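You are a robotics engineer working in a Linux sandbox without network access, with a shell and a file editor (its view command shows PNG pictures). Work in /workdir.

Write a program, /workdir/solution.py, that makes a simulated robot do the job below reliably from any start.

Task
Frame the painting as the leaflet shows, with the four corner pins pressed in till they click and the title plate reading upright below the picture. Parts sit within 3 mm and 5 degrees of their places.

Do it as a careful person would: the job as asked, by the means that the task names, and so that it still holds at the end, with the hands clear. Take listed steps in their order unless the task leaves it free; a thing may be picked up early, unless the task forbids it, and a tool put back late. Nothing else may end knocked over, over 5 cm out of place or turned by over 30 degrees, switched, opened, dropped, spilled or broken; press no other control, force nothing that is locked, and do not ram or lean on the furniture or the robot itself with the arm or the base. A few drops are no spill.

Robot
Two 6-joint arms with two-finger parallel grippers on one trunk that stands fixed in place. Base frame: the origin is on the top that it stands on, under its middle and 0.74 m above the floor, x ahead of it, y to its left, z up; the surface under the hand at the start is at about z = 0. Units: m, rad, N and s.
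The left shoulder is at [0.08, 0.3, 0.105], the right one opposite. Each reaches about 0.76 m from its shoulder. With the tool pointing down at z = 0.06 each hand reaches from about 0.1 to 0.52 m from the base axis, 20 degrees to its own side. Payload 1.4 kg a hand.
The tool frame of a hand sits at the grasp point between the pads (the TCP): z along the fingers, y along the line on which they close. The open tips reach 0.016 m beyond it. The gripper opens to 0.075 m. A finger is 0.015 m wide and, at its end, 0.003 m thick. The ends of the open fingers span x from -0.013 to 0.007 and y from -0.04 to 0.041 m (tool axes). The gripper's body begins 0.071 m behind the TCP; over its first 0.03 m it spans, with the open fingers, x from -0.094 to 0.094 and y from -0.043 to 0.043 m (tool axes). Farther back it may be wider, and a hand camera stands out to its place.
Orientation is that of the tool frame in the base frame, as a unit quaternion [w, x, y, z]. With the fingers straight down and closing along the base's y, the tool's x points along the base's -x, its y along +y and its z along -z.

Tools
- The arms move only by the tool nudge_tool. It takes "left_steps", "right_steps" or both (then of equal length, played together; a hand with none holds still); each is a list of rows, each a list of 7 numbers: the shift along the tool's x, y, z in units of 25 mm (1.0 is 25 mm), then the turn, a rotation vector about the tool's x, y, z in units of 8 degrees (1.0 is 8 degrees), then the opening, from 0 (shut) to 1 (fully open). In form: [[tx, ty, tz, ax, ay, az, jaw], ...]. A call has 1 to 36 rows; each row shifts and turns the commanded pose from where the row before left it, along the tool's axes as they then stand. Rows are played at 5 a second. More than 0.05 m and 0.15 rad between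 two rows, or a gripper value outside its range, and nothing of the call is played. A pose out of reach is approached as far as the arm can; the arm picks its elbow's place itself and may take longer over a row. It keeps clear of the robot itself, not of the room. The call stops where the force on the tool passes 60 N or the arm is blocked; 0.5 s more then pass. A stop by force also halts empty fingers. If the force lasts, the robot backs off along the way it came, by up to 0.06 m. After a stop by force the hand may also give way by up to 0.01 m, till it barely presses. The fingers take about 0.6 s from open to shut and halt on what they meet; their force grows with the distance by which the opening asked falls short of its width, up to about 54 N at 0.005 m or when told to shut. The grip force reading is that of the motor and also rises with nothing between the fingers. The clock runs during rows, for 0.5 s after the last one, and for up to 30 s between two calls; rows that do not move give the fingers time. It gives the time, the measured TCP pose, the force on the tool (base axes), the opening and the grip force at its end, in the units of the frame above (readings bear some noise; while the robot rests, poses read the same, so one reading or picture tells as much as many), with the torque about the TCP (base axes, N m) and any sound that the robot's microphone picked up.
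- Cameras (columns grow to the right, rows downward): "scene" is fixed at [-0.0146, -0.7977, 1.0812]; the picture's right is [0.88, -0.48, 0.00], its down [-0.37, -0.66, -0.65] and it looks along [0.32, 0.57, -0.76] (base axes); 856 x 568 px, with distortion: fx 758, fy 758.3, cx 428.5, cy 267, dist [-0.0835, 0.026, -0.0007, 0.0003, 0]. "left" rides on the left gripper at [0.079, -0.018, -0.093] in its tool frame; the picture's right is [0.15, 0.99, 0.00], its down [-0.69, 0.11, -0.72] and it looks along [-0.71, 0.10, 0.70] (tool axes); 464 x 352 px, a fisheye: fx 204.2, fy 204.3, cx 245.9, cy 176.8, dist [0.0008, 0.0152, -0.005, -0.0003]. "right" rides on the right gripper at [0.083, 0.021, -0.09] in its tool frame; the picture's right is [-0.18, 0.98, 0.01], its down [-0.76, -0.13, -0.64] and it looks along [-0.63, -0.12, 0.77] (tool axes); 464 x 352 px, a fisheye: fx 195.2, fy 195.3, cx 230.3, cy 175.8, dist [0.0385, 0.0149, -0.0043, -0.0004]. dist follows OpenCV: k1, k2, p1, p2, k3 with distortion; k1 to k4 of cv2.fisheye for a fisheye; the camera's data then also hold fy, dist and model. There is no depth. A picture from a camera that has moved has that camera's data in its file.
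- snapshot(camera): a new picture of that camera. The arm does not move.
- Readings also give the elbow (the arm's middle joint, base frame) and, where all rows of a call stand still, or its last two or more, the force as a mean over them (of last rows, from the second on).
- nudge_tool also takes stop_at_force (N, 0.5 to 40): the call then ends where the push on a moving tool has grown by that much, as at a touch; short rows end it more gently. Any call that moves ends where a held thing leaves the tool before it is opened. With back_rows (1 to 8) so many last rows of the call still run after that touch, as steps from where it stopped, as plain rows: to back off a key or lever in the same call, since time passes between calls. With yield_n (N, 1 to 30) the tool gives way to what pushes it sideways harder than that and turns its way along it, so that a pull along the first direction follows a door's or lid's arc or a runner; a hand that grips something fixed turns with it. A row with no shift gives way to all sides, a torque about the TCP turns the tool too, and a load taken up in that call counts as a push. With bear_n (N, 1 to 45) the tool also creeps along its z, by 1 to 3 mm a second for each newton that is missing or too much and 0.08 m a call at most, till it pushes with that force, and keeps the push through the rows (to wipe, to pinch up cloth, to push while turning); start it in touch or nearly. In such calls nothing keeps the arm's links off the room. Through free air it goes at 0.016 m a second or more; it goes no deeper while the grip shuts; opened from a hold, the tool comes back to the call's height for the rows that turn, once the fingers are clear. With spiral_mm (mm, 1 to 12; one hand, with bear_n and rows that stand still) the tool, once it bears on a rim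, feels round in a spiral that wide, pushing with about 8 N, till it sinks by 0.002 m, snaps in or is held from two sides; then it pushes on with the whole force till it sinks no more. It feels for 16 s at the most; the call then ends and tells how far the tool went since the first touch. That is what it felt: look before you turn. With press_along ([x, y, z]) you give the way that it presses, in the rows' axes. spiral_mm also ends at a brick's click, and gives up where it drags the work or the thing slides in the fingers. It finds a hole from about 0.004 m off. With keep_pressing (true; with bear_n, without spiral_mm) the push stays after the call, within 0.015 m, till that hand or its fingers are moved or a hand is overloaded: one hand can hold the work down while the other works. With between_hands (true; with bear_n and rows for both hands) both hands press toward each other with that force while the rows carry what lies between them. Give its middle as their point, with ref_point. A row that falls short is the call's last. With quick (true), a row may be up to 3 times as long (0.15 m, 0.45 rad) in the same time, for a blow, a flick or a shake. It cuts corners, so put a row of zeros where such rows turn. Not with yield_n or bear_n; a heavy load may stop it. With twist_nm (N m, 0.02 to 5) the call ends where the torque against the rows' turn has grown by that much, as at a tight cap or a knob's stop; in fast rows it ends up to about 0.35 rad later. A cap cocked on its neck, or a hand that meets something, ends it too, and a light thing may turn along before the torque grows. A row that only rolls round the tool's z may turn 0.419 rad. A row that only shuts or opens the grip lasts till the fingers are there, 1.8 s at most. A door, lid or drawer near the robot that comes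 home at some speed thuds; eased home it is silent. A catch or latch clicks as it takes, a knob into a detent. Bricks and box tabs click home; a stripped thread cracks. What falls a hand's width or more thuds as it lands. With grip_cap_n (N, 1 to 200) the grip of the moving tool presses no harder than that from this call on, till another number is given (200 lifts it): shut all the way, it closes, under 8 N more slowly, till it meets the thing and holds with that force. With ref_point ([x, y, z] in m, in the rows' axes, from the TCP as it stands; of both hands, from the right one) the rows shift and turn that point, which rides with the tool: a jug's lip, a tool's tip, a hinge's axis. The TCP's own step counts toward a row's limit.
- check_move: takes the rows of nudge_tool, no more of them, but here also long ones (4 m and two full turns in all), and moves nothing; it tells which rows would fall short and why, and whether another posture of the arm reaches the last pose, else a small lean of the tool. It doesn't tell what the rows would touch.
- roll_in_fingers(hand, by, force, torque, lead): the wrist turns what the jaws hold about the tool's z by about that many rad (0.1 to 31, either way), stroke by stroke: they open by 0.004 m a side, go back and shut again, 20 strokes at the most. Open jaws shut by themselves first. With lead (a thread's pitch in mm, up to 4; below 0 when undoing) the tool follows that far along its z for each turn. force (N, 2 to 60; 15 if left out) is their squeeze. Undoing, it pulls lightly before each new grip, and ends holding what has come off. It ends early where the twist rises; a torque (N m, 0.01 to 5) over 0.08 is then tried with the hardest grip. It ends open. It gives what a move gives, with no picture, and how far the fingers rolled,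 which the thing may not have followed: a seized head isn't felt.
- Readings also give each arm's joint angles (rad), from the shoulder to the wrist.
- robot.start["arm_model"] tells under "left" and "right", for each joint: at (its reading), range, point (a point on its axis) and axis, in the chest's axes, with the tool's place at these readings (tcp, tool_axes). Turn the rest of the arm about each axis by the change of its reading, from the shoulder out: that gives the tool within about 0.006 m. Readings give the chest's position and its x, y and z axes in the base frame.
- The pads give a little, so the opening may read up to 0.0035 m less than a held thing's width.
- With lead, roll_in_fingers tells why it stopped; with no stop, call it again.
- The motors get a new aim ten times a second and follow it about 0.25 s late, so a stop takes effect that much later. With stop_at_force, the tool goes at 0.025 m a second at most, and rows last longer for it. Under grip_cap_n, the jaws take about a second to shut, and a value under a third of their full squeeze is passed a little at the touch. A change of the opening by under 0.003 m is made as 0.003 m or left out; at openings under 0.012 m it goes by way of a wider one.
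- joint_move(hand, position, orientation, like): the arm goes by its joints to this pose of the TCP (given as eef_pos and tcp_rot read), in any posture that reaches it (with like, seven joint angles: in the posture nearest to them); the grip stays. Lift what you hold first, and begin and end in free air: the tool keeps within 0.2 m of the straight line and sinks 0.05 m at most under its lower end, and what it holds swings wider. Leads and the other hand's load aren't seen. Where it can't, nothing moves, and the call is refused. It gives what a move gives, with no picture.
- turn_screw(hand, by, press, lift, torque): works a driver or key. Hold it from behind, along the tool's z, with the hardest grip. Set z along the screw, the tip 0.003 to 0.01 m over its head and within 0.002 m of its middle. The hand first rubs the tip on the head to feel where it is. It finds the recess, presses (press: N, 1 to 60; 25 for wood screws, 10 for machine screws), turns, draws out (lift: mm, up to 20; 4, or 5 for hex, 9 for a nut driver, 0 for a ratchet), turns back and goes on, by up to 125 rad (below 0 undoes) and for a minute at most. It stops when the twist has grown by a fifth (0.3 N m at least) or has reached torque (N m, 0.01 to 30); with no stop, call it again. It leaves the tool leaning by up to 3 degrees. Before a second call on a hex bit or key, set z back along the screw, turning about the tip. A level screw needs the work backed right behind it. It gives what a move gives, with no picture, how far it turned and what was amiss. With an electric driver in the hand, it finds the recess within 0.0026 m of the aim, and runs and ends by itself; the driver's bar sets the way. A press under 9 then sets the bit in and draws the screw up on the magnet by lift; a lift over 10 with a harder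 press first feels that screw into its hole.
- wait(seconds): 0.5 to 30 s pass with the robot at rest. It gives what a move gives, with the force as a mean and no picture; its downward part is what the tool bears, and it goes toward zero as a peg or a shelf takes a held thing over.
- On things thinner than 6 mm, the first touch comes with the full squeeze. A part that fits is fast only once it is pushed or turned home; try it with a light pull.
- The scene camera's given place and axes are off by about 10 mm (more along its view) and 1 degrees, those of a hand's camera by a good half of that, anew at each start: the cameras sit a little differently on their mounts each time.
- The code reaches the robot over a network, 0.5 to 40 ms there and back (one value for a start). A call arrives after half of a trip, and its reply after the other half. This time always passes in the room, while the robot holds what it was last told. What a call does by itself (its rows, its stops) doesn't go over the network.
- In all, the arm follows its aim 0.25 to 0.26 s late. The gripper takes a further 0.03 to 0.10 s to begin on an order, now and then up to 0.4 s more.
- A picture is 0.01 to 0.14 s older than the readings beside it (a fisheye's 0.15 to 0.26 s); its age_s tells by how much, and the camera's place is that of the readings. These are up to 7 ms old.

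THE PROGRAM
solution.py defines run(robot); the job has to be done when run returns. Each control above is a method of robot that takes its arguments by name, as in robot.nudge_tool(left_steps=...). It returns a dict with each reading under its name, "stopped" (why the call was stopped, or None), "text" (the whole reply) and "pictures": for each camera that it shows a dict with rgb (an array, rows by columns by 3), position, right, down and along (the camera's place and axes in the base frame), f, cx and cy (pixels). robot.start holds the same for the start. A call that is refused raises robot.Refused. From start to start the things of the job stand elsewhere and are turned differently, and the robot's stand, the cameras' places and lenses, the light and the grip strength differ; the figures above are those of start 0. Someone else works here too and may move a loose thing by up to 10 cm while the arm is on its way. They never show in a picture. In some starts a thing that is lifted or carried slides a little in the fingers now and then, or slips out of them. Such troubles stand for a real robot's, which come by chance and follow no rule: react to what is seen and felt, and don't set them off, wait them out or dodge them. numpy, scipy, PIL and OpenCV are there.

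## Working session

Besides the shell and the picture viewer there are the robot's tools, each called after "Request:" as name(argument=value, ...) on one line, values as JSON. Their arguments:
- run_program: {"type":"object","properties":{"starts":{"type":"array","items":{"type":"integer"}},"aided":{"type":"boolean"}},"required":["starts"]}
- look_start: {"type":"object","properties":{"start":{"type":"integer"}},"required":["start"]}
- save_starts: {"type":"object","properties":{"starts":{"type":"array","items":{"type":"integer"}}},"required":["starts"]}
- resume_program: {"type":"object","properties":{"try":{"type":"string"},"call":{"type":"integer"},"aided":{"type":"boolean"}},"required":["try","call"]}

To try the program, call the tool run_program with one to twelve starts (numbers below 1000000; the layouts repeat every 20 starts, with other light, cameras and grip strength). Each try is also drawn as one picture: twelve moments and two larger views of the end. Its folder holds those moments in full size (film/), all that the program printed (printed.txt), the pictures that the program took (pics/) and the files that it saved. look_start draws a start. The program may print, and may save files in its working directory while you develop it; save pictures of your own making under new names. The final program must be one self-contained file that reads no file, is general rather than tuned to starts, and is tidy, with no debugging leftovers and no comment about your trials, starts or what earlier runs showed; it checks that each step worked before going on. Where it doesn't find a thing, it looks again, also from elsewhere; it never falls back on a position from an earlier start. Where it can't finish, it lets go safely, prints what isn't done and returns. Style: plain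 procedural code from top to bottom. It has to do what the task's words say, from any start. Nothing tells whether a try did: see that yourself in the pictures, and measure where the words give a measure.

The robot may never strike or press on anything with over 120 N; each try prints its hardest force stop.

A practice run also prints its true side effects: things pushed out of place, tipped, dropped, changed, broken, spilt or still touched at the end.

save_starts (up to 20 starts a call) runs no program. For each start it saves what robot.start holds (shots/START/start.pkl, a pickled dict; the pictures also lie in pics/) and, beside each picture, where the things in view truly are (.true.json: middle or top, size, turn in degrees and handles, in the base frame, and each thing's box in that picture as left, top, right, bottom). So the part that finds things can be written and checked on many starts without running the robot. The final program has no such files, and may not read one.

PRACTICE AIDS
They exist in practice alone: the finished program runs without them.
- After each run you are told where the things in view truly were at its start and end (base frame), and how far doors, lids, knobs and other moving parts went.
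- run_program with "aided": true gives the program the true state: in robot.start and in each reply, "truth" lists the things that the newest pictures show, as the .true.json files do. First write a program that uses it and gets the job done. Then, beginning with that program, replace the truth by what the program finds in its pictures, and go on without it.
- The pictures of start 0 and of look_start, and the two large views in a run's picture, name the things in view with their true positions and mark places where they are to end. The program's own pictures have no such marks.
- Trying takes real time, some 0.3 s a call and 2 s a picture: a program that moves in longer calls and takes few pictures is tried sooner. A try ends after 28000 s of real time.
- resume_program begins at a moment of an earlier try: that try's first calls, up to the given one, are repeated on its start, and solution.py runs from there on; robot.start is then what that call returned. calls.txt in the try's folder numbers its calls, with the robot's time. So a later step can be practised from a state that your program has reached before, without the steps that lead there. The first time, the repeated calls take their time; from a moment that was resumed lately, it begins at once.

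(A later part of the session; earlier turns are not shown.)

```bash
cd /workdir && cat src/50_painting.py src/70_grasps.py src/72_handling.py
```

```text
# ---------------------------------------------------------------- the painting as a landmark

TEXEL = 0.0005


def canvas_outline(scale, kind):
    """The raised canvas against its mount and, for an exact fit, the mount's four holes."""
    def outline_for(eye):
        rows = []
        for a, b in zip(SIGNS, SIGNS[1:] + SIGNS[:1]):
            out = np.r_[np.add(a, b) / 2, 0]
            a, b = np.r_[a * CANVAS, 0] * scale, np.r_[b * CANVAS, 0] * scale
            top = UP * CANVAS_TOP * scale * ((eye - a) @ out < 0)
            rows.append(edge(a + top, b + top, out, kind))
        if kind == ANY_STEP:
            rows += [rim(np.r_[sign * CORNER, 0] * scale, HOLE_RADIUS * scale, count=24) for sign in SIGNS]
        return np.vstack(rows)
    return outline_for


def spot_painting(view, guess, scale, span, turns):
    """Search round a guess for sky over grass inside a brown border. Returns the pose and the likeness."""
    cell = 0.004
    x, y, _ = np.moveaxis(grid(MOUNT * scale + 0.012, cell) / scale, -1, 0)
    pattern = np.zeros(x.shape + (2,), np.float32) + np.float32([0.12, 0.3])
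    pattern[(abs(x) < MOUNT[0]) & (abs(y) < MOUNT[1])] = (0.3, 0.3)
    inside = (abs(x) < CANVAS[0]) & (abs(y) < CANVAS[1])
    pattern[inside] = (-0.1, -0.12)
    pattern[inside & (y < -0.018)] = (-0.15, 0.7)
    weights = np.float32([1, 0.4])
    places, best = grid(MOUNT * scale + 0.012 + span, cell), (-1.0, guess)
    for angle in turns:
        plane = guess @ turn(z=angle)
        seen = sample(hues(blur(view.log, 1)), pixels(view, put(plane, places)))
        _, score, _, (column, row) = cv2.minMaxLoc(cv2.matchTemplate(seen * weights, pattern * weights, cv2.TM_CCOEFF_NORMED))
        if score > best[0]:
            best = score, plane @ frame(places[row + x.shape[0] // 2, column + x.shape[1] // 2])
    return best[1], best[0]


def painting_by_edges(job, view, guess):
    """The painting's pose as one view has it, or None."""
    leeway = np.r_[[0.02] * 3, [4 * DEG] * 3]
    pose, _ = fit([view], guess, canvas_outline(job.scale, WARMER), leeway, (14, 9, 5, 3))
    pose, share = fit([view], pose, canvas_outline(job.scale, ANY_STEP), leeway, (2, 1.5))
    return pose if share > 0.6 else None


def find_painting(job):
    """Find the painting roughly with the scene camera, or failing that with the hands' cameras."""
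    for name in ("scene", "left", "right", "scene"):
        view = look(job, name)
        pose, likeness = spot_painting(view, flat(0.38, 0, 0.01, -np.pi / 2), job.scale, np.array([0.45, 0.2]), np.arange(-30, 31, 3) * DEG)
        pose = painting_by_edges(job, view, pose) if likeness > 0.35 else None
        if pose is not None:
            middle = put(frame((0, 0, 0.01)), on_plane(view, pixels(view, pose[:3, 3]), frame((0, 0, 0.01))))
            job.painting = job.board = flat(*middle, heading(pose))
            return
        for arm in job.arms:
            park(job, arm)
    raise Trouble("the painting was not found")


def detail(grey):
    """Fine structure with shading and exposure taken out, as bytes."""
    band = blur(grey, 0.7) - blur(grey, 4)
    return np.uint8(np.clip(128 + 45 * band / np.sqrt(blur(band * band, 6) + 0.02 ** 2), 0, 255))


def grey(view):
    return view.log @ np.float32([0.5, 0.4, 0.1])


def learn_canvas(job, views):
    """Merge views whose poses are known into a picture of the canvas, and pick spots on it to track."""
    places = grid(CANVAS, TEXEL) + UP * CANVAS_TOP
    points = put(job.painting, places * job.scale)
    total, weights = 0.0, 1e-12
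    for view in views:
        at = pixels(view, points)
        clear = sample(blur(cv2.erode(view.clear, np.ones((25, 25)), borderValue=0), 4), at)
        weight = clear * ((view.pose[2, 3] - points[..., 2]) / norm(points - view.pose[:3, 3]) ** 2) ** 4
        total, weights = total + weight * sample(grey(view), at), weights + weight
    job.canvas = np.float32(total / weights)
    inner = np.uint8((np.abs(places[..., :2]) < CANVAS - 0.007).all(-1))
    spots = cv2.goodFeaturesToTrack(blur(job.canvas, 1), 450, 0.002, 9, mask=inner, blockSize=11)[:, 0].astype(int)
    job.spots = places[spots[:, 1], spots[:, 0]]


def follow_spots(job, view, levels):
    """Find the canvas's spots in a view, starting from where its pose puts them. Returns points and pixels."""
    height, width = view.clear.shape
    coarse = np.stack(np.meshgrid(np.arange(0.5, width, 2), np.arange(0.5, height, 2)), -1)
    place = on_plane(view, coarse, job.painting @ frame(UP * CANVAS_TOP * job.scale))[..., :2] / job.scale
    texel = cv2.resize(np.float32((place + CANVAS) / TEXEL), (2 * width, 2 * height))
    drawn = cv2.resize(cv2.remap(job.canvas, texel, None, cv2.INTER_LINEAR, borderMode=cv2.BORDER_REPLICATE), (width, height), interpolation=cv2.INTER_AREA)
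    shown = view.clear * np.uint8((np.abs(cv2.resize(place, (width, height))) < CANVAS - 0.002).all(-1))
    pair = [detail(np.where(shown, image, blur(image * shown, 5) / (blur(shown, 5) + 1e-6))) for image in (drawn, grey(view))]
    points = put(job.painting, job.spots * job.scale)
    points = points[sample(cv2.erode(shown, np.ones((7, 7))), pixels(view, points)) > 0]
    if len(points) == 0:
        return points, np.zeros((0, 2))
    found, status, error = cv2.calcOpticalFlowPyrLK(*pair, np.float32(pixels(view, points))[:, None], None, winSize=(11, 11), maxLevel=levels)
    good = (status.ravel() > 0) & (error.ravel() < 20)
    return points[good], found[good, 0]


def anchor(job, view):
    """Correct a view's pose by the canvas in it. Tells whether enough of the canvas was seen."""
    first = view.pose
    pivot = frame() if view.arm is None else inv(view.arm.mount)
    for levels in (2, 0):
        points, found = follow_spots(job, view, levels)

        def residuals(change):
            camera = nudged(first @ pivot, change) @ inv(pivot)
            return (project(view.picture, put(inv(camera), points)) - found).ravel() / 0.3, change / np.r_[[0.0015] * 3, [0.3 * DEG] * 3]

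        change, _ = solve(residuals, 6)
        view.agree = (norm(residuals(change)[0].reshape(-1, 2)) < 1.5).sum()
        if view.agree < 25:
            view.pose = first
            return False
        view.pose = nudged(first @ pivot, change) @ inv(pivot)
    return True




def follow_painting(job, view):
    """Put the painting, and all that sits on it, where the view's hand finds it. Tells whether it was seen."""
    reckoned = view.pose
    if not anchor(job, view):
        guess, likeness = spot_painting(view, job.painting, job.scale, 0.11, np.arange(-20, 21, 2) * DEG)
        pose = painting_by_edges(job, view, guess) if likeness > 0.35 else None
        view.pose = reckoned if pose is None else job.painting @ inv(pose) @ reckoned
        if pose is None or not anchor(job, view):
            view.pose = reckoned
            return False
    seen, felt = (camera @ inv(view.arm.mount) for camera in (view.pose, reckoned))
    change = flat(*felt[:3, 3], heading(felt @ inv(seen))) @ frame(-seen[:3, 3])
    job.painting, view.pose = change @ job.painting, change @ view.pose
    for part in job.parts:
        if part.seat is not None:
            part.pose = change @ part.pose
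    return True


# ---------------------------------------------------------------- choosing how to hold a part

HOVER = 0.035


def holds_for(job, part):
    """All ways to hold a part: the arm, the hand's pose in the part's frame, the width between the pads and a cost."""
    if part.kind in job.holds:
        return job.holds[part.kind]
    if part.is_rail:
        places = np.r_[np.arange(-0.075, 0.08, 0.025), -part.span - 0.02, part.span + 0.02]
        pinches = [(frame((x, 0, 0)) @ turn(x=roll), width, 8 * abs(x) + 3 * (abs(x) > 0.1) + roll) for x in places
                   for roll, width in ((0, 2 * RAIL_HALF), (np.pi / 2, RAIL_HEIGHT))]
    elif part.kind == "pin":
        pinches = [(frame(), 2 * HEAD[0][0], 0.0),
                   (frame(part.boxes.mean((0, 1)) * 2 - part.middle) @ turn(x=np.pi / 2), HEAD[-1][1] - SHAFT[-1][1], 3.0)]
    else:
        body = frame(UP * PLATE[2] / 2 - part.middle)
        pinches = [(body, 2 * PLATE[1], 0.0), (body @ turn(z=np.pi / 2), 2 * PLATE[0], 1.0), (body @ turn(x=np.pi / 2), PLATE[2], 1.0)]
    holds = job.holds[part.kind] = []
    for arm, (pinch, width, cost), lean, flip, depth in product(job.arms, pinches, range(0, 360, 9), (0, np.pi), (0.004, 0.002, 0.0)):
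        hand = frame(part.middle) @ pinch
        hand = frame(hand[:3, 3] * job.scale, hand[:3, :3]) @ turn(y=lean * DEG) @ turn(z=flip) @ DOWN @ frame(UP * depth)
        room = gap(moved(hand, hand_shape(arm, 0)[-15:]), [block(frame(), part.points.min(0), part.points.max(0))])
        if room > 0.02:
            holds.append(SimpleNamespace(arm=arm, hand=hand, width=width * job.scale, cost=cost + 100 * (0.004 - depth) + 0.02 / room))
    return holds


def finger_room(arm, hand, opening, things):
    """The hand's room from obstacles, allowing for more doubt farther from the fingertips."""
    shape = hand_shape(arm, min(opening, FULL_OPENING))
    return gap(moved(hand, np.c_[shape[:, :3], shape[:, 3] - 0.04 * shape[:, 2]]), things)


def strain(job, hold, pose, things, worst=np.inf):
    """How awkward it is to use a hold on a part at this pose; infinite where it cannot be done or exceeds the worst."""
    arm, hand = hold.arm, pose @ hold.hand
    cost = hold.cost + 3 * (1 + hand[2, 2])
    if hand[2, 2] > -0.5 or abs(hand[2, 1]) > 0.6 or cost > worst:
        return np.inf
    joints, above = joints_for(arm, hand), joints_for(arm, raised(hand, HOVER))
    ease = min(slack(arm, joints), slack(arm, above))
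    cost += 0.1 / max(ease, 0.01) + 5 * max(0, 0.9 - joints[2])
    if ease < 0.07 or cost > worst:
        return np.inf
    room = min(finger_room(arm, hand, hold.width + 0.008, things), finger_room(arm, hand, hold.width, things))
    if room < 0.001 or any(elbow_room(job, arm, each, hold.width + 0.008, alone=True) < 0.004 for each in (joints, above)):
        return np.inf
    return cost + 0.002 / room + 3 * abs(hand[2, 1])


def alike(part, pose):
    """The poses in which a part looks the same as in this one."""
    return [pose @ turn(z=angle) for angle in np.arange(0, 2 * np.pi, 2 * np.pi / dict(pin=24, plate=1).get(part.kind, 2))]


def rolled(part, pose):
    """The poses that a lying part may have once the fingers have shut on it: they square a rail, and a pin is round."""
    if part.kind == "pin":
        return [pose @ turn(z=math.atan2(pose[2, 1], pose[2, 0]) + angle * DEG) for angle in (0, -15, 15, -30, 30)]
    if part.is_rail:
        return [pose @ frame(part.middle) @ turn(x=-wrapped(math.atan2(pose[2, 1], pose[2, 2]), np.pi / 2)) @ frame(-part.middle)]
    return [pose]


def easiest(job, holds, poses, things, worst=np.inf):
    """For each hold that can be used at one of the poses: its least strain, the hold and that pose."""
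    options = []
    for hold in holds:
        best = worst, None
        for pose in poses:
            cost = strain(job, hold, pose, things, best[0])
            if cost < best[0]:
                best = cost, pose
        options += [(best[0], hold, best[1])] * (best[1] is not None)
    return sorted(options, key=lambda option: option[0])


def things_near(job, part, pose):
    return [thing for thing in clutter(job, part) + floors(job) if distance_to(thing, pose[:3, 3]) < 0.25]


def ways_to_set(job, part, holds, goals, things, worst=np.inf):
    """The holds that suit one of the goals; a rail that is set down at a slant must also be in reach once it is level."""
    options = easiest(job, holds, goals, things, worst)
    if part.is_rail:
        options = [(max(cost, strain(job, hold, rolled(part, goal)[0], [])), hold, goal) for cost, hold, goal in options]
    return [option for option in options if option[0] < worst]


def best_move(job, part, takes, goals):
    """The cheapest of the ways to take a part that also lets it be set down at one of the goals, or None."""
    move, things = None, things_near(job, part, goals[0])
    for cost, hold, start in takes:
        for more, _, goal in ways_to_set(job, part, [hold], goals, things, move.cost - cost if move else np.inf):
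            move = SimpleNamespace(cost=cost + more, hold=hold, start=start, goal=goal)
    return move


def ways_to_take(job, part, pose, holds):
    return easiest(job, holds, rolled(part, pose), things_near(job, part, pose))


def resting_places(job, part):
    """Poses, drawn at random, in which the part could lie on the board or the table well clear of everything."""
    balls, things = part_balls(job, part), clutter(job, part) + furniture(job) + [block(job.painting, *np.outer((-1, 1), np.r_[MOUNT + 0.01, 0.05]))]
    for x, y, yaw in job.dice.uniform([-0.4, -0.3, -np.pi], [0.5, 0.14, np.pi], (4000, 3)):
        level = flat(x, y, 0, yaw)
        ends = put(level, grid((np.abs(balls[:, :3]).max(), 0), 0.005)[0])
        if within(ends, BOARD * job.scale - 0.02).mean() > 0.8 or not within(ends, BOARD * job.scale + 0.025).any():
            pose = lying(job, part, job.board @ level, job.dice.choice([-np.pi / 2, 0, np.pi / 2]) * (part.kind == "plate"))
            if gap(moved(pose, balls), things) > 0.025 and put(job.board, ends)[:, 0].min() > 0.14:
                yield pose


def detour(job, part, takes, at_goal):
    """A move that lays the part down where it can be taken better, or None. at_goal lists the holds that suit its seat."""
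    best = None
    for pose, _ in zip(resting_places(job, part), range(120)):
        onward, things = 25 + 5 * abs(pose[2, 2] - 1), things_near(job, part, pose)
        for cost, hold, _ in at_goal:
            onward = min([onward] + [cost + more for more, _, _ in easiest(job, [hold], rolled(part, pose), things, onward - cost)])
        move = best_move(job, part, takes, rolled(part, pose)) if best is None or onward < best.cost else None
        if move and (best is None or 0.6 * move.cost + onward < best.cost):
            best, best.cost = move, 0.6 * move.cost + onward
    return best


def handiness(job, part, goals):
    """A rough cost of getting the part to one of the goals, which are given in the painting's frame."""
    takes = ways_to_take(job, part, part.pose, holds_for(job, part))
    move = best_move(job, part, takes, [job.painting @ goal for goal in goals])
    return min(move.cost if move else 99, 7 + takes[0][0] if takes else 99)


def next_move(job, part, goals, detours):
    """The move that best brings the part on toward one of the goals, or None, and whether it ends there."""
    holds = holds_for(job, part)
    takes = ways_to_take(job, part, part.pose, holds)
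    direct = best_move(job, part, takes, goals)
    if not takes or direct and direct.cost < 6 + 3 * detours:
        return direct, True
    other_way = detour(job, part, takes, ways_to_set(job, part, holds, goals, things_near(job, part, goals[0])))
    if direct and (other_way is None or direct.cost < other_way.cost + 2 + 3 * detours):
        return direct, True
    return other_way, False


# ---------------------------------------------------------------- taking and carrying

def hover(job, arm, hand, jaw=None):
    """Go to just above a pose of the hand, with the other arm out of the way, and take a picture."""
    park(job, other(job, arm))
    travel(job, arm, joints_for(arm, raised(hand, HOVER)), jaw)
    return look(job, arm.name)


def lower(job, arm, hand, tolerance=0.0012):
    """Come down from above to a pose in free air, correcting on the way."""
    for height in (0.02, 0.008):
        glide(job, arm, raised(hand, height), 0.006)
    steer(job, arm, np.zeros(3), hand[:3, 3], tolerance, 5)


def rise(job, arm, back=(0, 0, 0), height=HOVER):
    """Draw back from a touch, then go straight up."""
    start = frame(back) @ hand_now(arm)
    play(job, arm, [joints_for(arm, start)] * 2 + line(arm, start, raised(start, height + 0.005), 0.006))


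def widest_opening(job, part, hold, hand, most=0.026):
    """How far the fingers can open round a part without touching anything else."""
    things = clutter(job, part) + furniture(job)
    for extra in np.arange(most, 0.008, -0.003):
        if min(finger_room(hold.arm, raised(hand, up), hold.width + extra, things) for up in (0, 0.01, 0.02)) > 0.003:
            return hold.width + extra
    return hold.width + 0.008


def take(job, part, move):
    """Pick a part up, after a last look at it from just above. Tells whether it is in the hand."""
    hold, arm = move.hold, move.hold.arm
    planned = move.start @ hold.hand
    pinch = inv(part.pose) @ planned
    if not find_again(job, part, hover(job, arm, planned, FULL_OPENING)):
        return False
    hand = part.pose @ pinch
    say("take", part.name, arm.name, "score", round(part.score, 2), mm(inv(planned) @ hand), "cost", round(move.cost, 1), hand[:3, 2].round(2))  #DEBUG
    if norm((hand - planned)[:3, 3]) > 0.009 or norm(rotvec(inv(planned) @ hand)) > 0.2:
        return False
    set_jaw(job, arm, widest_opening(job, part, hold, hand))
    lower(job, arm, hand)
    set_jaw(job, arm, 0.0)
    off = inv(hand_now(arm)) @ hand
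    say("  opening", arm.opening, round(hold.width, 4), mm(off))  #DEBUG
    if not -0.004 < arm.opening - hold.width < 0.0015:
        set_jaw(job, arm, max(arm.opening, hold.width) + 0.008)
        rise(job, arm)
        return False
    arm.held, part.hold, part.seat = part, hold, None
    part.grip = frame(off[:3, 3] * [1, 0, 1], rot(rotvec(off) * [0, 1, 0])) @ inv(hold.hand)
    rise(job, arm)
    return True


def still_held(arm):
    part = arm.held
    if arm.opening < 0.003:
        part.pose = part.grip = arm.held = None
        raise Trouble(f"the {part.name} slipped out of the fingers")


def check_grip(job, arm, view):
    """Make sure that the part is still held, and see whether it has slid in the fingers."""
    still_held(arm)
    part, hand = arm.held, view.pose @ inv(arm.mount)
    if part.is_rail:
        pivot, leeway = hand @ frame(axes=part.grip[:3, :3]), (6, 1, 2, 0.2, 2, 0.7)
    else:
        pivot, leeway = hand, (3, 0.7, 1.5, 0.5, 3, 1)
    pose, score = locate(job, part, [view], hand @ part.grip, pivot, leeway, 10)
    slip = inv(hand) @ pose @ inv(part.grip)
    say("  in hand", round(score, 2), mm(slip), arm.opening)  #DEBUG
    keep("hand", job, part, view)  #DEBUG
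    if score > 0.35:
        trust = 1.0 if norm(slip[:3, 3]) > 0.004 or norm(rotvec(slip)) > 2.5 * DEG else 0.4
        part.grip = frame(trust * slip[:3, 3], rot(trust * rotvec(slip))) @ part.grip


def bring(job, arm, goal):
    """Carry the held part to just above a pose given in the painting's frame."""
    for _ in range(3):
        planned = job.painting @ goal @ inv(arm.held.grip)
        view = hover(job, arm, planned)
        follow_painting(job, view)
        check_grip(job, arm, view)
        if norm((job.painting @ goal @ inv(arm.held.grip) - planned)[:3, 3]) < 0.012:
            return view
    raise Trouble("the painting or the part in the hand keeps moving")


def let_go(job, arm, extra=0.01):
    part = arm.held
    part.pose, part.grip, arm.held = hand_now(arm) @ part.grip, None, None
    set_jaw(job, arm, arm.opening + extra)


def lay_down(job, arm, pose):
    """Lay the held part down at a free place."""
    check_grip(job, arm, hover(job, arm, pose @ inv(arm.held.grip)))
    lower(job, arm, raised(pose, 0.001) @ inv(arm.held.grip), 0.002)
    let_go(job, arm)
    rise(job, arm)


def empty_hands(job):
    """Lay down whatever is held."""
    for arm in job.arms:
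        part = arm.held
        if part is not None:
            rise(job, arm, height=0.02)
            hold = SimpleNamespace(arm=arm, hand=inv(part.grip), width=part.hold.width, cost=0.0)
            move = detour(job, part, [(0.0, hold, None), (1.0, part.hold, None)], [])
            if move is None:
                raise Trouble(f"there is no place to lay the {part.name} down")
            lay_down(job, arm, move.goal)


def slide(job, arm, way, target):
    """Move the hand in a direction till it is level with a point, or till something holds it back by a few newtons."""
    for stroke in range(6):
        short = (target - hand_now(arm)[:3, 3]) @ way
        if short > 0.0005:
            shift(job, arm, way * (min(0.7 * short + 0.0005, 0.0025) if stroke else short), 0.0015)


def poke_pose(job, spot, way):
    """The arm whose shut fingertips best push on a spot in a level direction, with its poses before and at the touch."""
    best, things = (np.inf, None, None, None), [thing for thing in clutter(job) + floors(job) if distance_to(thing, spot) < 0.2]
    for arm, yaw, lean, side in product(job.arms, range(0, 360, 15), range(-40, 41, 10), range(-30, 31, 15)):
        hand = flat(*spot, math.atan2(way[1], way[0]) + yaw * DEG) @ turn(y=lean * DEG) @ turn(x=side * DEG) @ DOWN
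        balls = moved(hand, hand_balls(0))
        ahead, height = (balls[:, :3] - spot) @ way + balls[:, 3], balls[:, 2] - spot[2]
        tip, flank = ahead[height < 0.006].max(), ahead[height < 0.016].max()
        hold = SimpleNamespace(arm=arm, hand=frame(-way * (flank + 0.008)) @ hand, width=0.0, cost=400 * (flank - tip))
        cost = strain(job, hold, frame(), things, best[0])
        if cost < best[0]:
            best = cost, arm, hold.hand, frame(-way * (tip + flank) / 2) @ hand
    return best[1:]


def poke(job, spot, way, distance):
    """Push lightly on a spot with the shut fingertips; spot and direction are in the painting's frame. Tells whether a hand could."""
    arm, start, touch = poke_pose(job, put(job.painting, spot), job.painting[:3, :3] @ way)
    if arm is None:
        return False
    start, end = inv(job.painting) @ start, put(inv(job.painting), touch[:3, 3]) + np.multiply(way, distance)
    follow_painting(job, hover(job, arm, job.painting @ start, 0.0))
    lower(job, arm, job.painting @ start)
    slide(job, arm, job.painting[:3, :3] @ way, put(job.painting, end))
    say("  poke", arm.name, start[:3, 2].round(2), start[:3, 0].round(2), ((put(inv(job.painting), hand_now(arm)[:3, 3]) - end) * 1000).round(1), arm.force)  #DEBUG
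    rise(job, arm, job.painting[:3, :3] @ way * -0.006)
    return True


def draw(job, part, way, distance):
    """Move a laid rail sideways with the inside of one finger. The direction is in the painting's frame."""
    holds = [hold for hold in holds_for(job, part) if abs(hold.hand[0, 3]) < 0.08]
    for _, hold, start in ways_to_take(job, part, job.painting @ raised(part.seat, 0.003), holds)[:1]:
        hand = inv(job.painting) @ frame((part.pose - start)[:3, 3] * [1, 1, 0]) @ start @ hold.hand
        follow_painting(job, hover(job, hold.arm, job.painting @ hand, hold.width + 0.014))
        hand, way = job.painting @ hand, job.painting[:3, :3] @ way
        lower(job, hold.arm, hand)
        slide(job, hold.arm, way, hand[:3, 3] + way * (0.007 + distance))
        say("  draw", part.name, hold.arm.name, round(distance, 4), ((hand_now(hold.arm) - hand)[:3, 3] @ job.painting[:3, :3] * 1000).round(1))  #DEBUG
        rise(job, hold.arm, -0.006 * way)


def jostle(job, part):
    """Push a part that the fingers cannot get round toward more open ground."""
    balls, things = moved(part.pose, part_balls(job, part)), clutter(job, part) + furniture(job)
    strokes = [(ball, rot(UP * angle * DEG)[:, 0]) for ball in balls[::1 + len(balls) // 6] for angle in range(0, 360, 30)]
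    strokes.sort(key=lambda stroke: job.dice.uniform(0, 0.005) - gap(moved(frame(0.025 * stroke[1]), balls), things))
    for ball, way in strokes:
        spot = np.r_[ball[:2], put(part.pose, part.middle)[2] - 0.003] - way * ball[3]
        track = np.c_[np.linspace(spot - 0.012 * way, spot + 0.022 * way, 9), np.full(9, 0.004)]
        if gap(track, things) > 0.002 and poke(job, put(inv(job.painting), spot), way @ job.painting[:3, :3], 0.025):
            return
    raise Trouble(f"the {part.name} lies where no hand can get at it")


def handiest(job, parts, goals_for):
    """The part that is easiest to bring to one of its goals. Where those found nearby are awkward, the others are looked for afar."""
    for rounds in (1, 4):
        find_all(job, parts, rounds)
        known = [part for part in parts if part.pose is not None]
        costs = [handiness(job, part, goals_for(part)) + part.tries for part in known]
        if min(costs, default=99) < 20:
            break
    return known[np.argmin(costs)]


def fetch(job, parts, goals_for):
    """Get one of the parts into a hand, held so that it can be put at one of its goals. Returns the arm and that goal.

    goals_for(part) lists the goals in the painting's frame. Where need be, the part is laid down and taken anew.
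    """
    part, detours = None, 0
    for attempt in range(10):
        if attempt % 3 == 0 or part.pose is None:
            part = handiest(job, parts, goals_for)
        part.tries += 1
        if not inspect(job, part):
            continue
        move, last = next_move(job, part, [job.painting @ goal for goal in goals_for(part)], detours)
        say("plan", part.name, put(inv(job.board), part.pose[:3, 3]).round(3), move and (round(move.cost, 1), last))  #DEBUG
        if move is None:
            jostle(job, part)
        elif take(job, part, move):
            if last:
                return move.hold.arm, inv(job.painting) @ move.goal
            lay_down(job, move.hold.arm, move.goal)
            detours += 1
    raise Trouble(f"the {parts[0].name} could not be picked up")
```

```bash
cd /workdir && cat src/62_looks.py src/90_run.py ex/common.py ex/full.py cal.py t51.py t52.py build.sh st.sh sq.sh
```

```text
def find_all(job, parts, rounds=4):
    """Look round, ever more widely, till all the parts are found. In the end, one of them will do."""
    missing = [part for part in parts if part.pose is None]
    sides = job.arms[1:] if all(part.kind == "pin" for part in missing) else job.arms[::-1]
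    searches = [(sides, NEAR), (sides, FAR), (job.arms, NEAR), (job.arms, FAR)]
    for arms, patches in searches[:rounds]:
        if any(part.pose is None for part in parts):
            find_parts(job, look_round(job, arms, patches), missing)
    if rounds == len(searches) and all(part.pose is None for part in parts):
        raise Trouble(f"the {parts[0].name} was not found")


def find_again(job, part, view, any_way_up=False):
    """Refine a part's pose in a fresh view, or search the view for it where it has moved. Tells whether it was found."""
    slanting, grazing = on_the_frame(job, part, part.pose), 1 - from_above(view.pose[:3, 3], part.pose[:3, 3])
    if part.is_rail:
        leeway = (5, 5, 4, 10, 2, 2) if slanting else (5, 5, 1.5, 0.5, 1.5, 4)
    else:
        leeway = (2, 5, 0.8 + 2 * grazing, 0.1, 1, 5) if part.kind == "pin" else (2.5, 2.5, 0.8 + 2 * grazing, 1.5, 2, 3)
    pose, part.score = with_title(job, part, *locate(job, part, [view], part.pose, level_frame(part, part.pose), leeway, 8), view)
    if any_way_up and (slanting or not part.is_rail):
        pose, part.score = max((pose, 0.9 * part.score), identify(job, [view], part, level_frame(part, part.pose)), key=lambda found: found[1])
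    keep("again", job, part, view)  #DEBUG
    if part.score < ENOUGH[part.kind] - max(0.12 * (part.seat is not None), 0.3 * grazing * (not part.is_rail)) or is_taken(job, part, pose):
        say("  not at its place", part.name, round(part.score, 2))  #DEBUG
        part.pose = part.seat = None
        find_parts(job, [view], [part])
        return part.pose is not None
    if part.is_rail and not slanting:
        resting = lying(job, part, level_frame(part, pose), round(math.atan2(pose[2, 1], pose[2, 2]) / (np.pi / 2)) * np.pi / 2)
        if norm(holes_of(job, part, resting) - holes_of(job, part, pose)).max() < 0.006:
            pose, _ = locate(job, part, [view], resting, level_frame(part, resting), (3, 2, 0.05, 0.05, 0.03, 1), 3)
    part.pose = pose
    return True


def nearer_arm_first(job, point):
    return sorted(job.arms, key=lambda arm: norm(arm.base - point))


def close_look(job, points, distance, liking=from_above, height=0.05):
    """A view of the points by the nearer arm that is free and can take one, or None."""
    for arm in nearer_arm_first(job, points[0]):
        if arm.held is None:
            if other(job, arm).held is None:
                park(job, other(job, arm))
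            view = go_and_look(job, arm, points, distance, liking, height)
            if view is not None:
                return view
    return None


def inspect(job, part):
    """Take a close look at a lying part, and at the plate's face. Returns the view if the part was found in it."""
    for _ in range(2):
        points = put(part.pose, np.vstack([part.middle, part.points[::5]]) * job.scale)
        facing = unit(1.2 * UP + part.pose[:3, 2] * (part.kind == "plate"))
        view = close_look(job, points, 0.17 if part.is_rail else 0.15, lambda eye, target: unit(eye - target) @ facing)
        if view is None:
            raise Trouble(f"no camera can get near the {part.name}")
        if not find_again(job, part, view, True):
            return None
        if part.kind != "plate" or ink_on(job, part.pose, view, PLATE[:2]) is not None:
            break
    return view


def views_of_painting(job, marks, distance):
    """Views tied to the canvas that show each of the marks on the frame from two well separated sides."""
    views, rings = [], np.vstack([rim(mark, 0.012, count=12)[:, :3] for mark in marks])
    points = np.vstack([marks.mean(0), rings, put(job.painting, grid(CANVAS * job.scale * 0.7, 0.07).reshape(-1, 3))])

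    def liking(eye, target):
        apart = [norm(unit(eye - mark) - unit(view.pose[:3, 3] - mark)) for view in views for mark in marks]
        return 0.5 * min(apart + [0.8]) + min(unit(eye - marks)[:, 2].min(), 0.65)

    for _ in range(4):
        view = close_look(job, points, distance, liking)
        if view is not None and (anchor if views else follow_painting)(job, view):
            views.append(view)
        if np.min(sum(in_sight(view, rings).reshape(len(marks), -1).all(1) for view in views)) >= 2:
            break
    if not views:
        raise Trouble("the painting is out of sight")
    return views


def sort_long_rails(job):
    """Returns the plain long rail and the one that is drilled for the plate."""
    rails = [part for part in job.parts if part.kind == "long"]
    for part in rails:
        find_all(job, [part])
        view = inspect(job, part)
        if view is None:
            raise Trouble(f"the {part.name} has gone from its place")
        places = grid((0.006, 0.003), 0.001).reshape(-1, 3) + UP * RAIL_HEIGHT * job.scale
        part.drilled = sum(darkness(view, part.pose, places + (x * job.scale, 0, 0), PEG_HOLE) for x in (-PEG_PLACE, PEG_PLACE)).max()
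    say("drilled", [round(part.drilled, 2) for part in rails])  #DEBUG
    return sorted(rails, key=lambda part: part.drilled)


# ---------------------------------------------------------------- the job

def persist(job, step, *arguments):
    """Do a step, and where it goes wrong lay down what is held and begin it again."""
    for tries_left in range(8, -1, -1):
        try:
            empty_hands(job)
            return step(job, *arguments)
        except Trouble as trouble:
            say("TROUBLE", trouble)  #DEBUG
            if not tries_left:
                raise
        finally:  #DEBUG
            mark(job, step.__name__)  #DEBUG


def withdraw(job):
    """Take both hands, open, clear of the work."""
    for arm in job.arms:
        park(job, arm)
        set_jaw(job, arm, FULL_OPENING)


def frame_painting(job):
    find_painting(job)
    persist(job, calibrate)
    persist(job, find_all, job.parts, 1)
    persist(job, clear_the_way)
    persist(job, build_frame, *persist(job, sort_long_rails))
    for sign in sorted(SIGNS):
        persist(job, set_pin, sign)
    persist(job, set_plate)


def run(robot):
    job = make_job(robot)
    try:
        frame_painting(job)
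    except (Trouble, robot.Refused) as trouble:
        print(f"Stopped because {trouble}. Not in place: {', '.join(part.name for part in job.parts if not part.done)}.")
    try:
        persist(job, withdraw)
    except (Trouble, robot.Refused) as trouble:
        print(f"The hands are not clear because {trouble}.")


import pickle, time, traceback
whole = run
np.set_printoptions(legacy="1.25", precision=4, suppress=True, linewidth=200)
OUT = open("out.txt", "w")
def say(*a, **k):
    print(*a, file=OUT, flush=True, **k)
def save(job, name, extra=None):
    r = job.robot; job.robot = None
    pickle.dump((job, extra), open(name, "wb"))
    job.robot = r
def load(robot, path):
    job, extra = pickle.load(open(path, "rb"))
    job.robot = robot
    return job, extra
def slim(view):
    v = SimpleNamespace(**vars(view)); v.rgb = None; v.log = None
    return v
def run(robot):
    try:
        main(robot)
    except Exception:
        say(traceback.format_exc())
def eye_posture(job, arm, eye, target, floor=0.04, room=0.01, tries=600, spread=0.5):
    rng = np.random.default_rng(0); best = None
    for _ in range(tries):
        z = unit(np.array(target, float) - eye); x = unit(np.cross(z, rng.normal(size=3)))
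        off = rng.uniform([-spread, -spread], [0.1, spread])
        cam = frame(eye, np.c_[x, np.cross(z, x), z]) @ turn(*off)
        h = cam @ inv(arm.mount); j = joints_for(arm, h)
        if slack(arm, j) < 0.06: continue
        if gap(moved(h, hand_shape(arm, arm.jaw)), floors(job)) < floor or elbow_room(job, arm, j, arm.jaw) < room: continue
        c = norm(off + [0.2, 0]) + 0.1 * np.abs(j - arm.joints).max()
        if best is None or c < best[0]: best = c, j
    return None if best is None else best[1]
def peek(job, arm, eye, target, **k):
    j = eye_posture(job, arm, np.array(eye, float), target, **k)
    if j is None: say("no posture", eye); return None
    try: travel(job, arm, j)
    except Trouble as t: say(t); return None
    return look(job, arm.name)
def tell(job, name):
    for t in job.robot.snapshot(camera="scene")["truth"]:
        if name in t["name"]: say("   truth", t["name"], t["centre"], put(inv(job.painting), t["centre"]) * 1000, t["yaw"], t["tilt"])
def fat(v):
    v.rgb = np.float32(v.picture['rgb'] / getattr(v.arm, 'cast', 1)); v.log = np.log(v.rgb + 10); return v
def mm(off):
    return f"{np.round(off[:3, 3] * 1000, 2)} {np.round(rotvec(off) / DEG, 2)}"
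def survey(job, arm, tag):
    s = job.scale
    pts = np.vstack([job.painting[:3, 3], put(job.painting, grid(MOUNT * s + 0.02, 0.04).reshape(-1, 3))])
    park(job, other(job, arm)); vs = []
    for k in (-1, 1):
        v = go_and_look(job, arm, pts, 0.21, liking=lambda eye, t: unit(eye - t) @ unit(job.painting[:3, :3] @ (0.4 * k, 0, 1)), height=0.06)
        (anchor if vs else follow_painting)(job, v); vs.append(v)
    for p in job.parts:
        if p.seat is None or not p.is_rail: continue
        g = job.painting @ p.seat
        R = [locate(job, p, vs, raised(g, h), g, (3, 3, 2, 1, 1.5, 1), 10) for h in ((0, .009, .018) if p.kind == "short" else (0,))]
        p.pose, sc = max(R, key=lambda r: r[1])
        say(tag, p.kind, round(sc, 2), [((put(inv(job.painting) @ p.pose, (k * p.span * s, 0, 0)) - put(p.seat, (k * p.span * s, 0, 0))) * 1000).round(1) for k in (-1, 1)])
    return vs
def fixjob(job):
    for arm in job.arms:
        a = make_arm(pickle.load(open("/workdir/shots/2/start.pkl", "rb")), arm.name); arm.zero, arm.sense = a.zero, a.sense
def truth(job, tag, names=("rail",)):
    if "truth" not in job.robot.start: return say()
    T = job.robot.snapshot(camera="scene").get("truth")
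    if T is None: return
    p = [t for t in T if "paint" in t["name"]]
    if not p: return
    P = flat(*p[0]["centre"][:2], p[0]["foot_top_z"][1] - .0036, heading(job.painting))
    out = []
    for t in T:
        c = put(inv(P), t["centre"]) * 1000
        if any(n in t["name"] for n in names) and abs(c[0]) < 160 and abs(c[1]) < 130:
            c[:2] -= np.where(abs(c[:2]) > 60, np.sign(c[:2]) * CORNER * job.scale * 1000, 0)
            out.append(f"{t['name'][:5]} {c.round(0)} y{wrapped(t['yaw'] - p[0]['yaw'], 90):.0f} t{t['tilt']}")
    say("   T", tag, "paint", ((P - job.painting)[:3, 3] * 1000).round(0), " | ".join(out))
KEPT = [0]
def keep(tag, job, part, views):
    views = views if isinstance(views, list) else [views]
    KEPT[0] += 1
    h = job.holds; job.holds = {}
    save(job, f"k{KEPT[0]:03d}_{tag}.pkl", (part, [slim(v) for v in views])); job.holds = h
def mark(job, name):
    h = job.holds; job.holds = {}; save(job, f"m{job.robot.n}.pkl"); job.holds = h
    say("=== MARK", name, "call", job.robot.n, "t", job.robot.t, "real", round(time.time() - T0), "cpu", round(time.process_time()))
T0 = time.time()
class Counting:
    def __init__(self, robot, n): self.r, self.n, self.t, self.start, self.Refused = robot, n, 0, robot.start, robot.Refused
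    def nudge_tool(self, **k):
        self.n += 1; r = self.r.nudge_tool(**k); self.t = r["time_s"]
        odd = {k: v for k, v in r.items() if "hear" in k or "reach" in k}
        if odd or r["stopped"]: say("   !", self.n, odd, r["stopped"])
        return r
    def snapshot(self, **k): self.n += 1; return self.r.snapshot(**k)
def run(robot):
    try:
        main(Counting(robot, globals().get("CALL", 0)))
    except Exception:
        say(traceback.format_exc())
def renew(job):
    """bring an old pickled job up to date"""
    job.holds = {}
    for a in job.arms: a.snags = getattr(a, "snags", [])
    for p in job.parts: p.tries = getattr(p, "tries", 0)
    for p in job.parts:
        q = make_part(p.name, p.kind)
        for k in ("solids", "boxes", "points", "middle"):
            if hasattr(q, k): setattr(p, k, getattr(q, k))
    return job
def main(robot):
    whole(robot)
from data import *
import json,lib,os
from PIL import Image
def replay(d):
    n=int(d.split('start')[1]); start=pickle.load(open(f'shots/{n}/start.pkl','rb'))
    P=dict(left=[],right=[],scene=[])
    for f in sorted(glob.glob(f'runs/{d}/pics/*.png'),key=lambda f:int(os.path.basename(f).split('_')[0])):
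        k,name=os.path.basename(f)[:-4].split('_')
        if int(k)==0 or len(P[name])>=10: continue
        p=dict(start['pictures'][name]); j=json.load(open(f[:-4]+'.json')) if os.path.exists(f[:-4]+'.json') else {}
        p.update({k:v for k,v in j.items() if k in ('position','right','down','along')}); p['rgb']=np.array(Image.open(f).convert('RGB')); P[name].append(p)
    job=make_job(SimpleNamespace(start=start))
    def look(job,name):
        p=P[name].pop(0)
        for arm in job.arms:
            if arm.name==name: arm.joints=joints_of(arm,stated_pose(p)@inv(arm.stated_mount))
            elif name!='scene': arm.joints=posture(arm,arm.side*25*DEG,.27,.16,.25)
        return make_view(job,name,p)
    lib.look=look; lib.park=lib.travel=lambda *a:None; lib.study_postures=lambda *a:range(10)
    find_painting(job)
    return job
from data import *
import sys
def finger_outline(opening):
    def outline_for(eye):
        rows=[]
        for side in (-1,1):
            solid=np.array([(x,side*(opening/2+y),-back) for back,near,far,thick in FINGER_SECTIONS[:6] for x in (near,far) for y in (0,thick)])
            r=silhouette([solid],eye,ANY_STEP); rows.append(r[r[:,2]>-.022])
        return np.vstack(rows)
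    return outline_for
if __name__=='__main__':
  ims=[]
  for d in sys.argv[1:]:
    V=dict(left=[],right=[])
    for f in sorted(glob.glob(f'runs/{d}/k*again.pkl')+glob.glob(f'runs/{d}/k*rail.pkl')):
        job,part,vs=K(f)
        for v in vs:
            if v.arm.opening>.074 and len(V[v.arm.name])<8: V[v.arm.name].append(v)
        if min(map(len,V.values()))==8: break
    for name,vs in V.items():
        for v in vs: v.pose=v.arm.mount; v.clear[:]=1
        p,s=fit(vs,frame(),finger_outline(.075),np.r_[[.004]*3,[1e-4]*3],(4,3,2,1.5))
        print(d,name,mm(p),round(s,2))
        v=vs[0]; g=np.median([w.picture['rgb'] for w in vs],axis=0); o=finger_outline(.075)(v.pose[:3,3])[:,:3]
        for side in (-1,1):
            u=pixels(v,np.array([0,side*.039,-.008])); k=6; c=np.array([110,110])
            im=cv2.warpAffine(np.uint8(g),np.array([[k,0,c[0]-k*u[0]],[0,k,c[1]-k*u[1]]]),(220,220),flags=cv2.INTER_CUBIC)[...,::-1].copy()
            for P,col in ((o,(0,0,255)),(put(p,o),(0,255,0))):
                for q in pixels(v,P): cv2.circle(im,np.int32(np.round((q-u)*k+c)),1,col,-1)
            ims.append(im)
  ims=ims[:12]; cv2.imwrite('v/a.png',np.vstack([np.hstack(ims[i:i+4]) for i in range(0,len(ims),4)]))
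from cal import *
from t51 import finger_outline
for d in sys.argv[1:]:
    job=replay(d); views=calibrate(job)
    print(d,len(views),round(job.scale,4),job.painting[:3,3],np.sqrt((job.misfit**2).mean(0)).round(1),[getattr(v,'agree',0) for v in views])
    for arm in job.arms:
        vs=[SimpleNamespace(**vars(v)) for v in views if v.arm is arm]
        for v in vs: v.pose=arm.mount; v.clear=v.clear*0+1
        p,s=fit(vs,frame(),finger_outline(.075),np.r_[[.004]*3,[1e-4]*3],(4,3,2,1.5))
        print('   ',arm.name,len(vs),(p[:3,3]*1000).round(1),round(s,2),(arm.offset/DEG).round(1))
    if d==sys.argv[1]: cv2.imwrite('v/a.png',detail(job.canvas)[::-1]); print(job.misfit.round(1).T)
#!/bin/bash
# build.sh [experiment.py]: lib.py = all src; solution.py = lib (+ experiment)
cd /workdir; cat src/*.py > lib.py; cat lib.py $@ > solution.py; python3 -m py_compile solution.py
for d in runs/$1_start*; do echo "== $d"; grep -E "MARK|TROUBLE|Error|^   ! .*(reach|stopped)" $d/out.txt | sed -E 's/=== MARK //; s/ real.*//; s/ call /@/' | cut -c1-150 | tr '\n' ';'; echo; cat $d/printed.txt; done
sed -E 's/ +/ /g; s/\[ /[/g; s/ \]/]/g; s/\. / /g; s/\.\]/]/g; s/corne \[-?[01] -?[01] 1[23]\] y-?[0-9]+ t[01]( \|)?//g' | cut -c1-${1:-330}
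```

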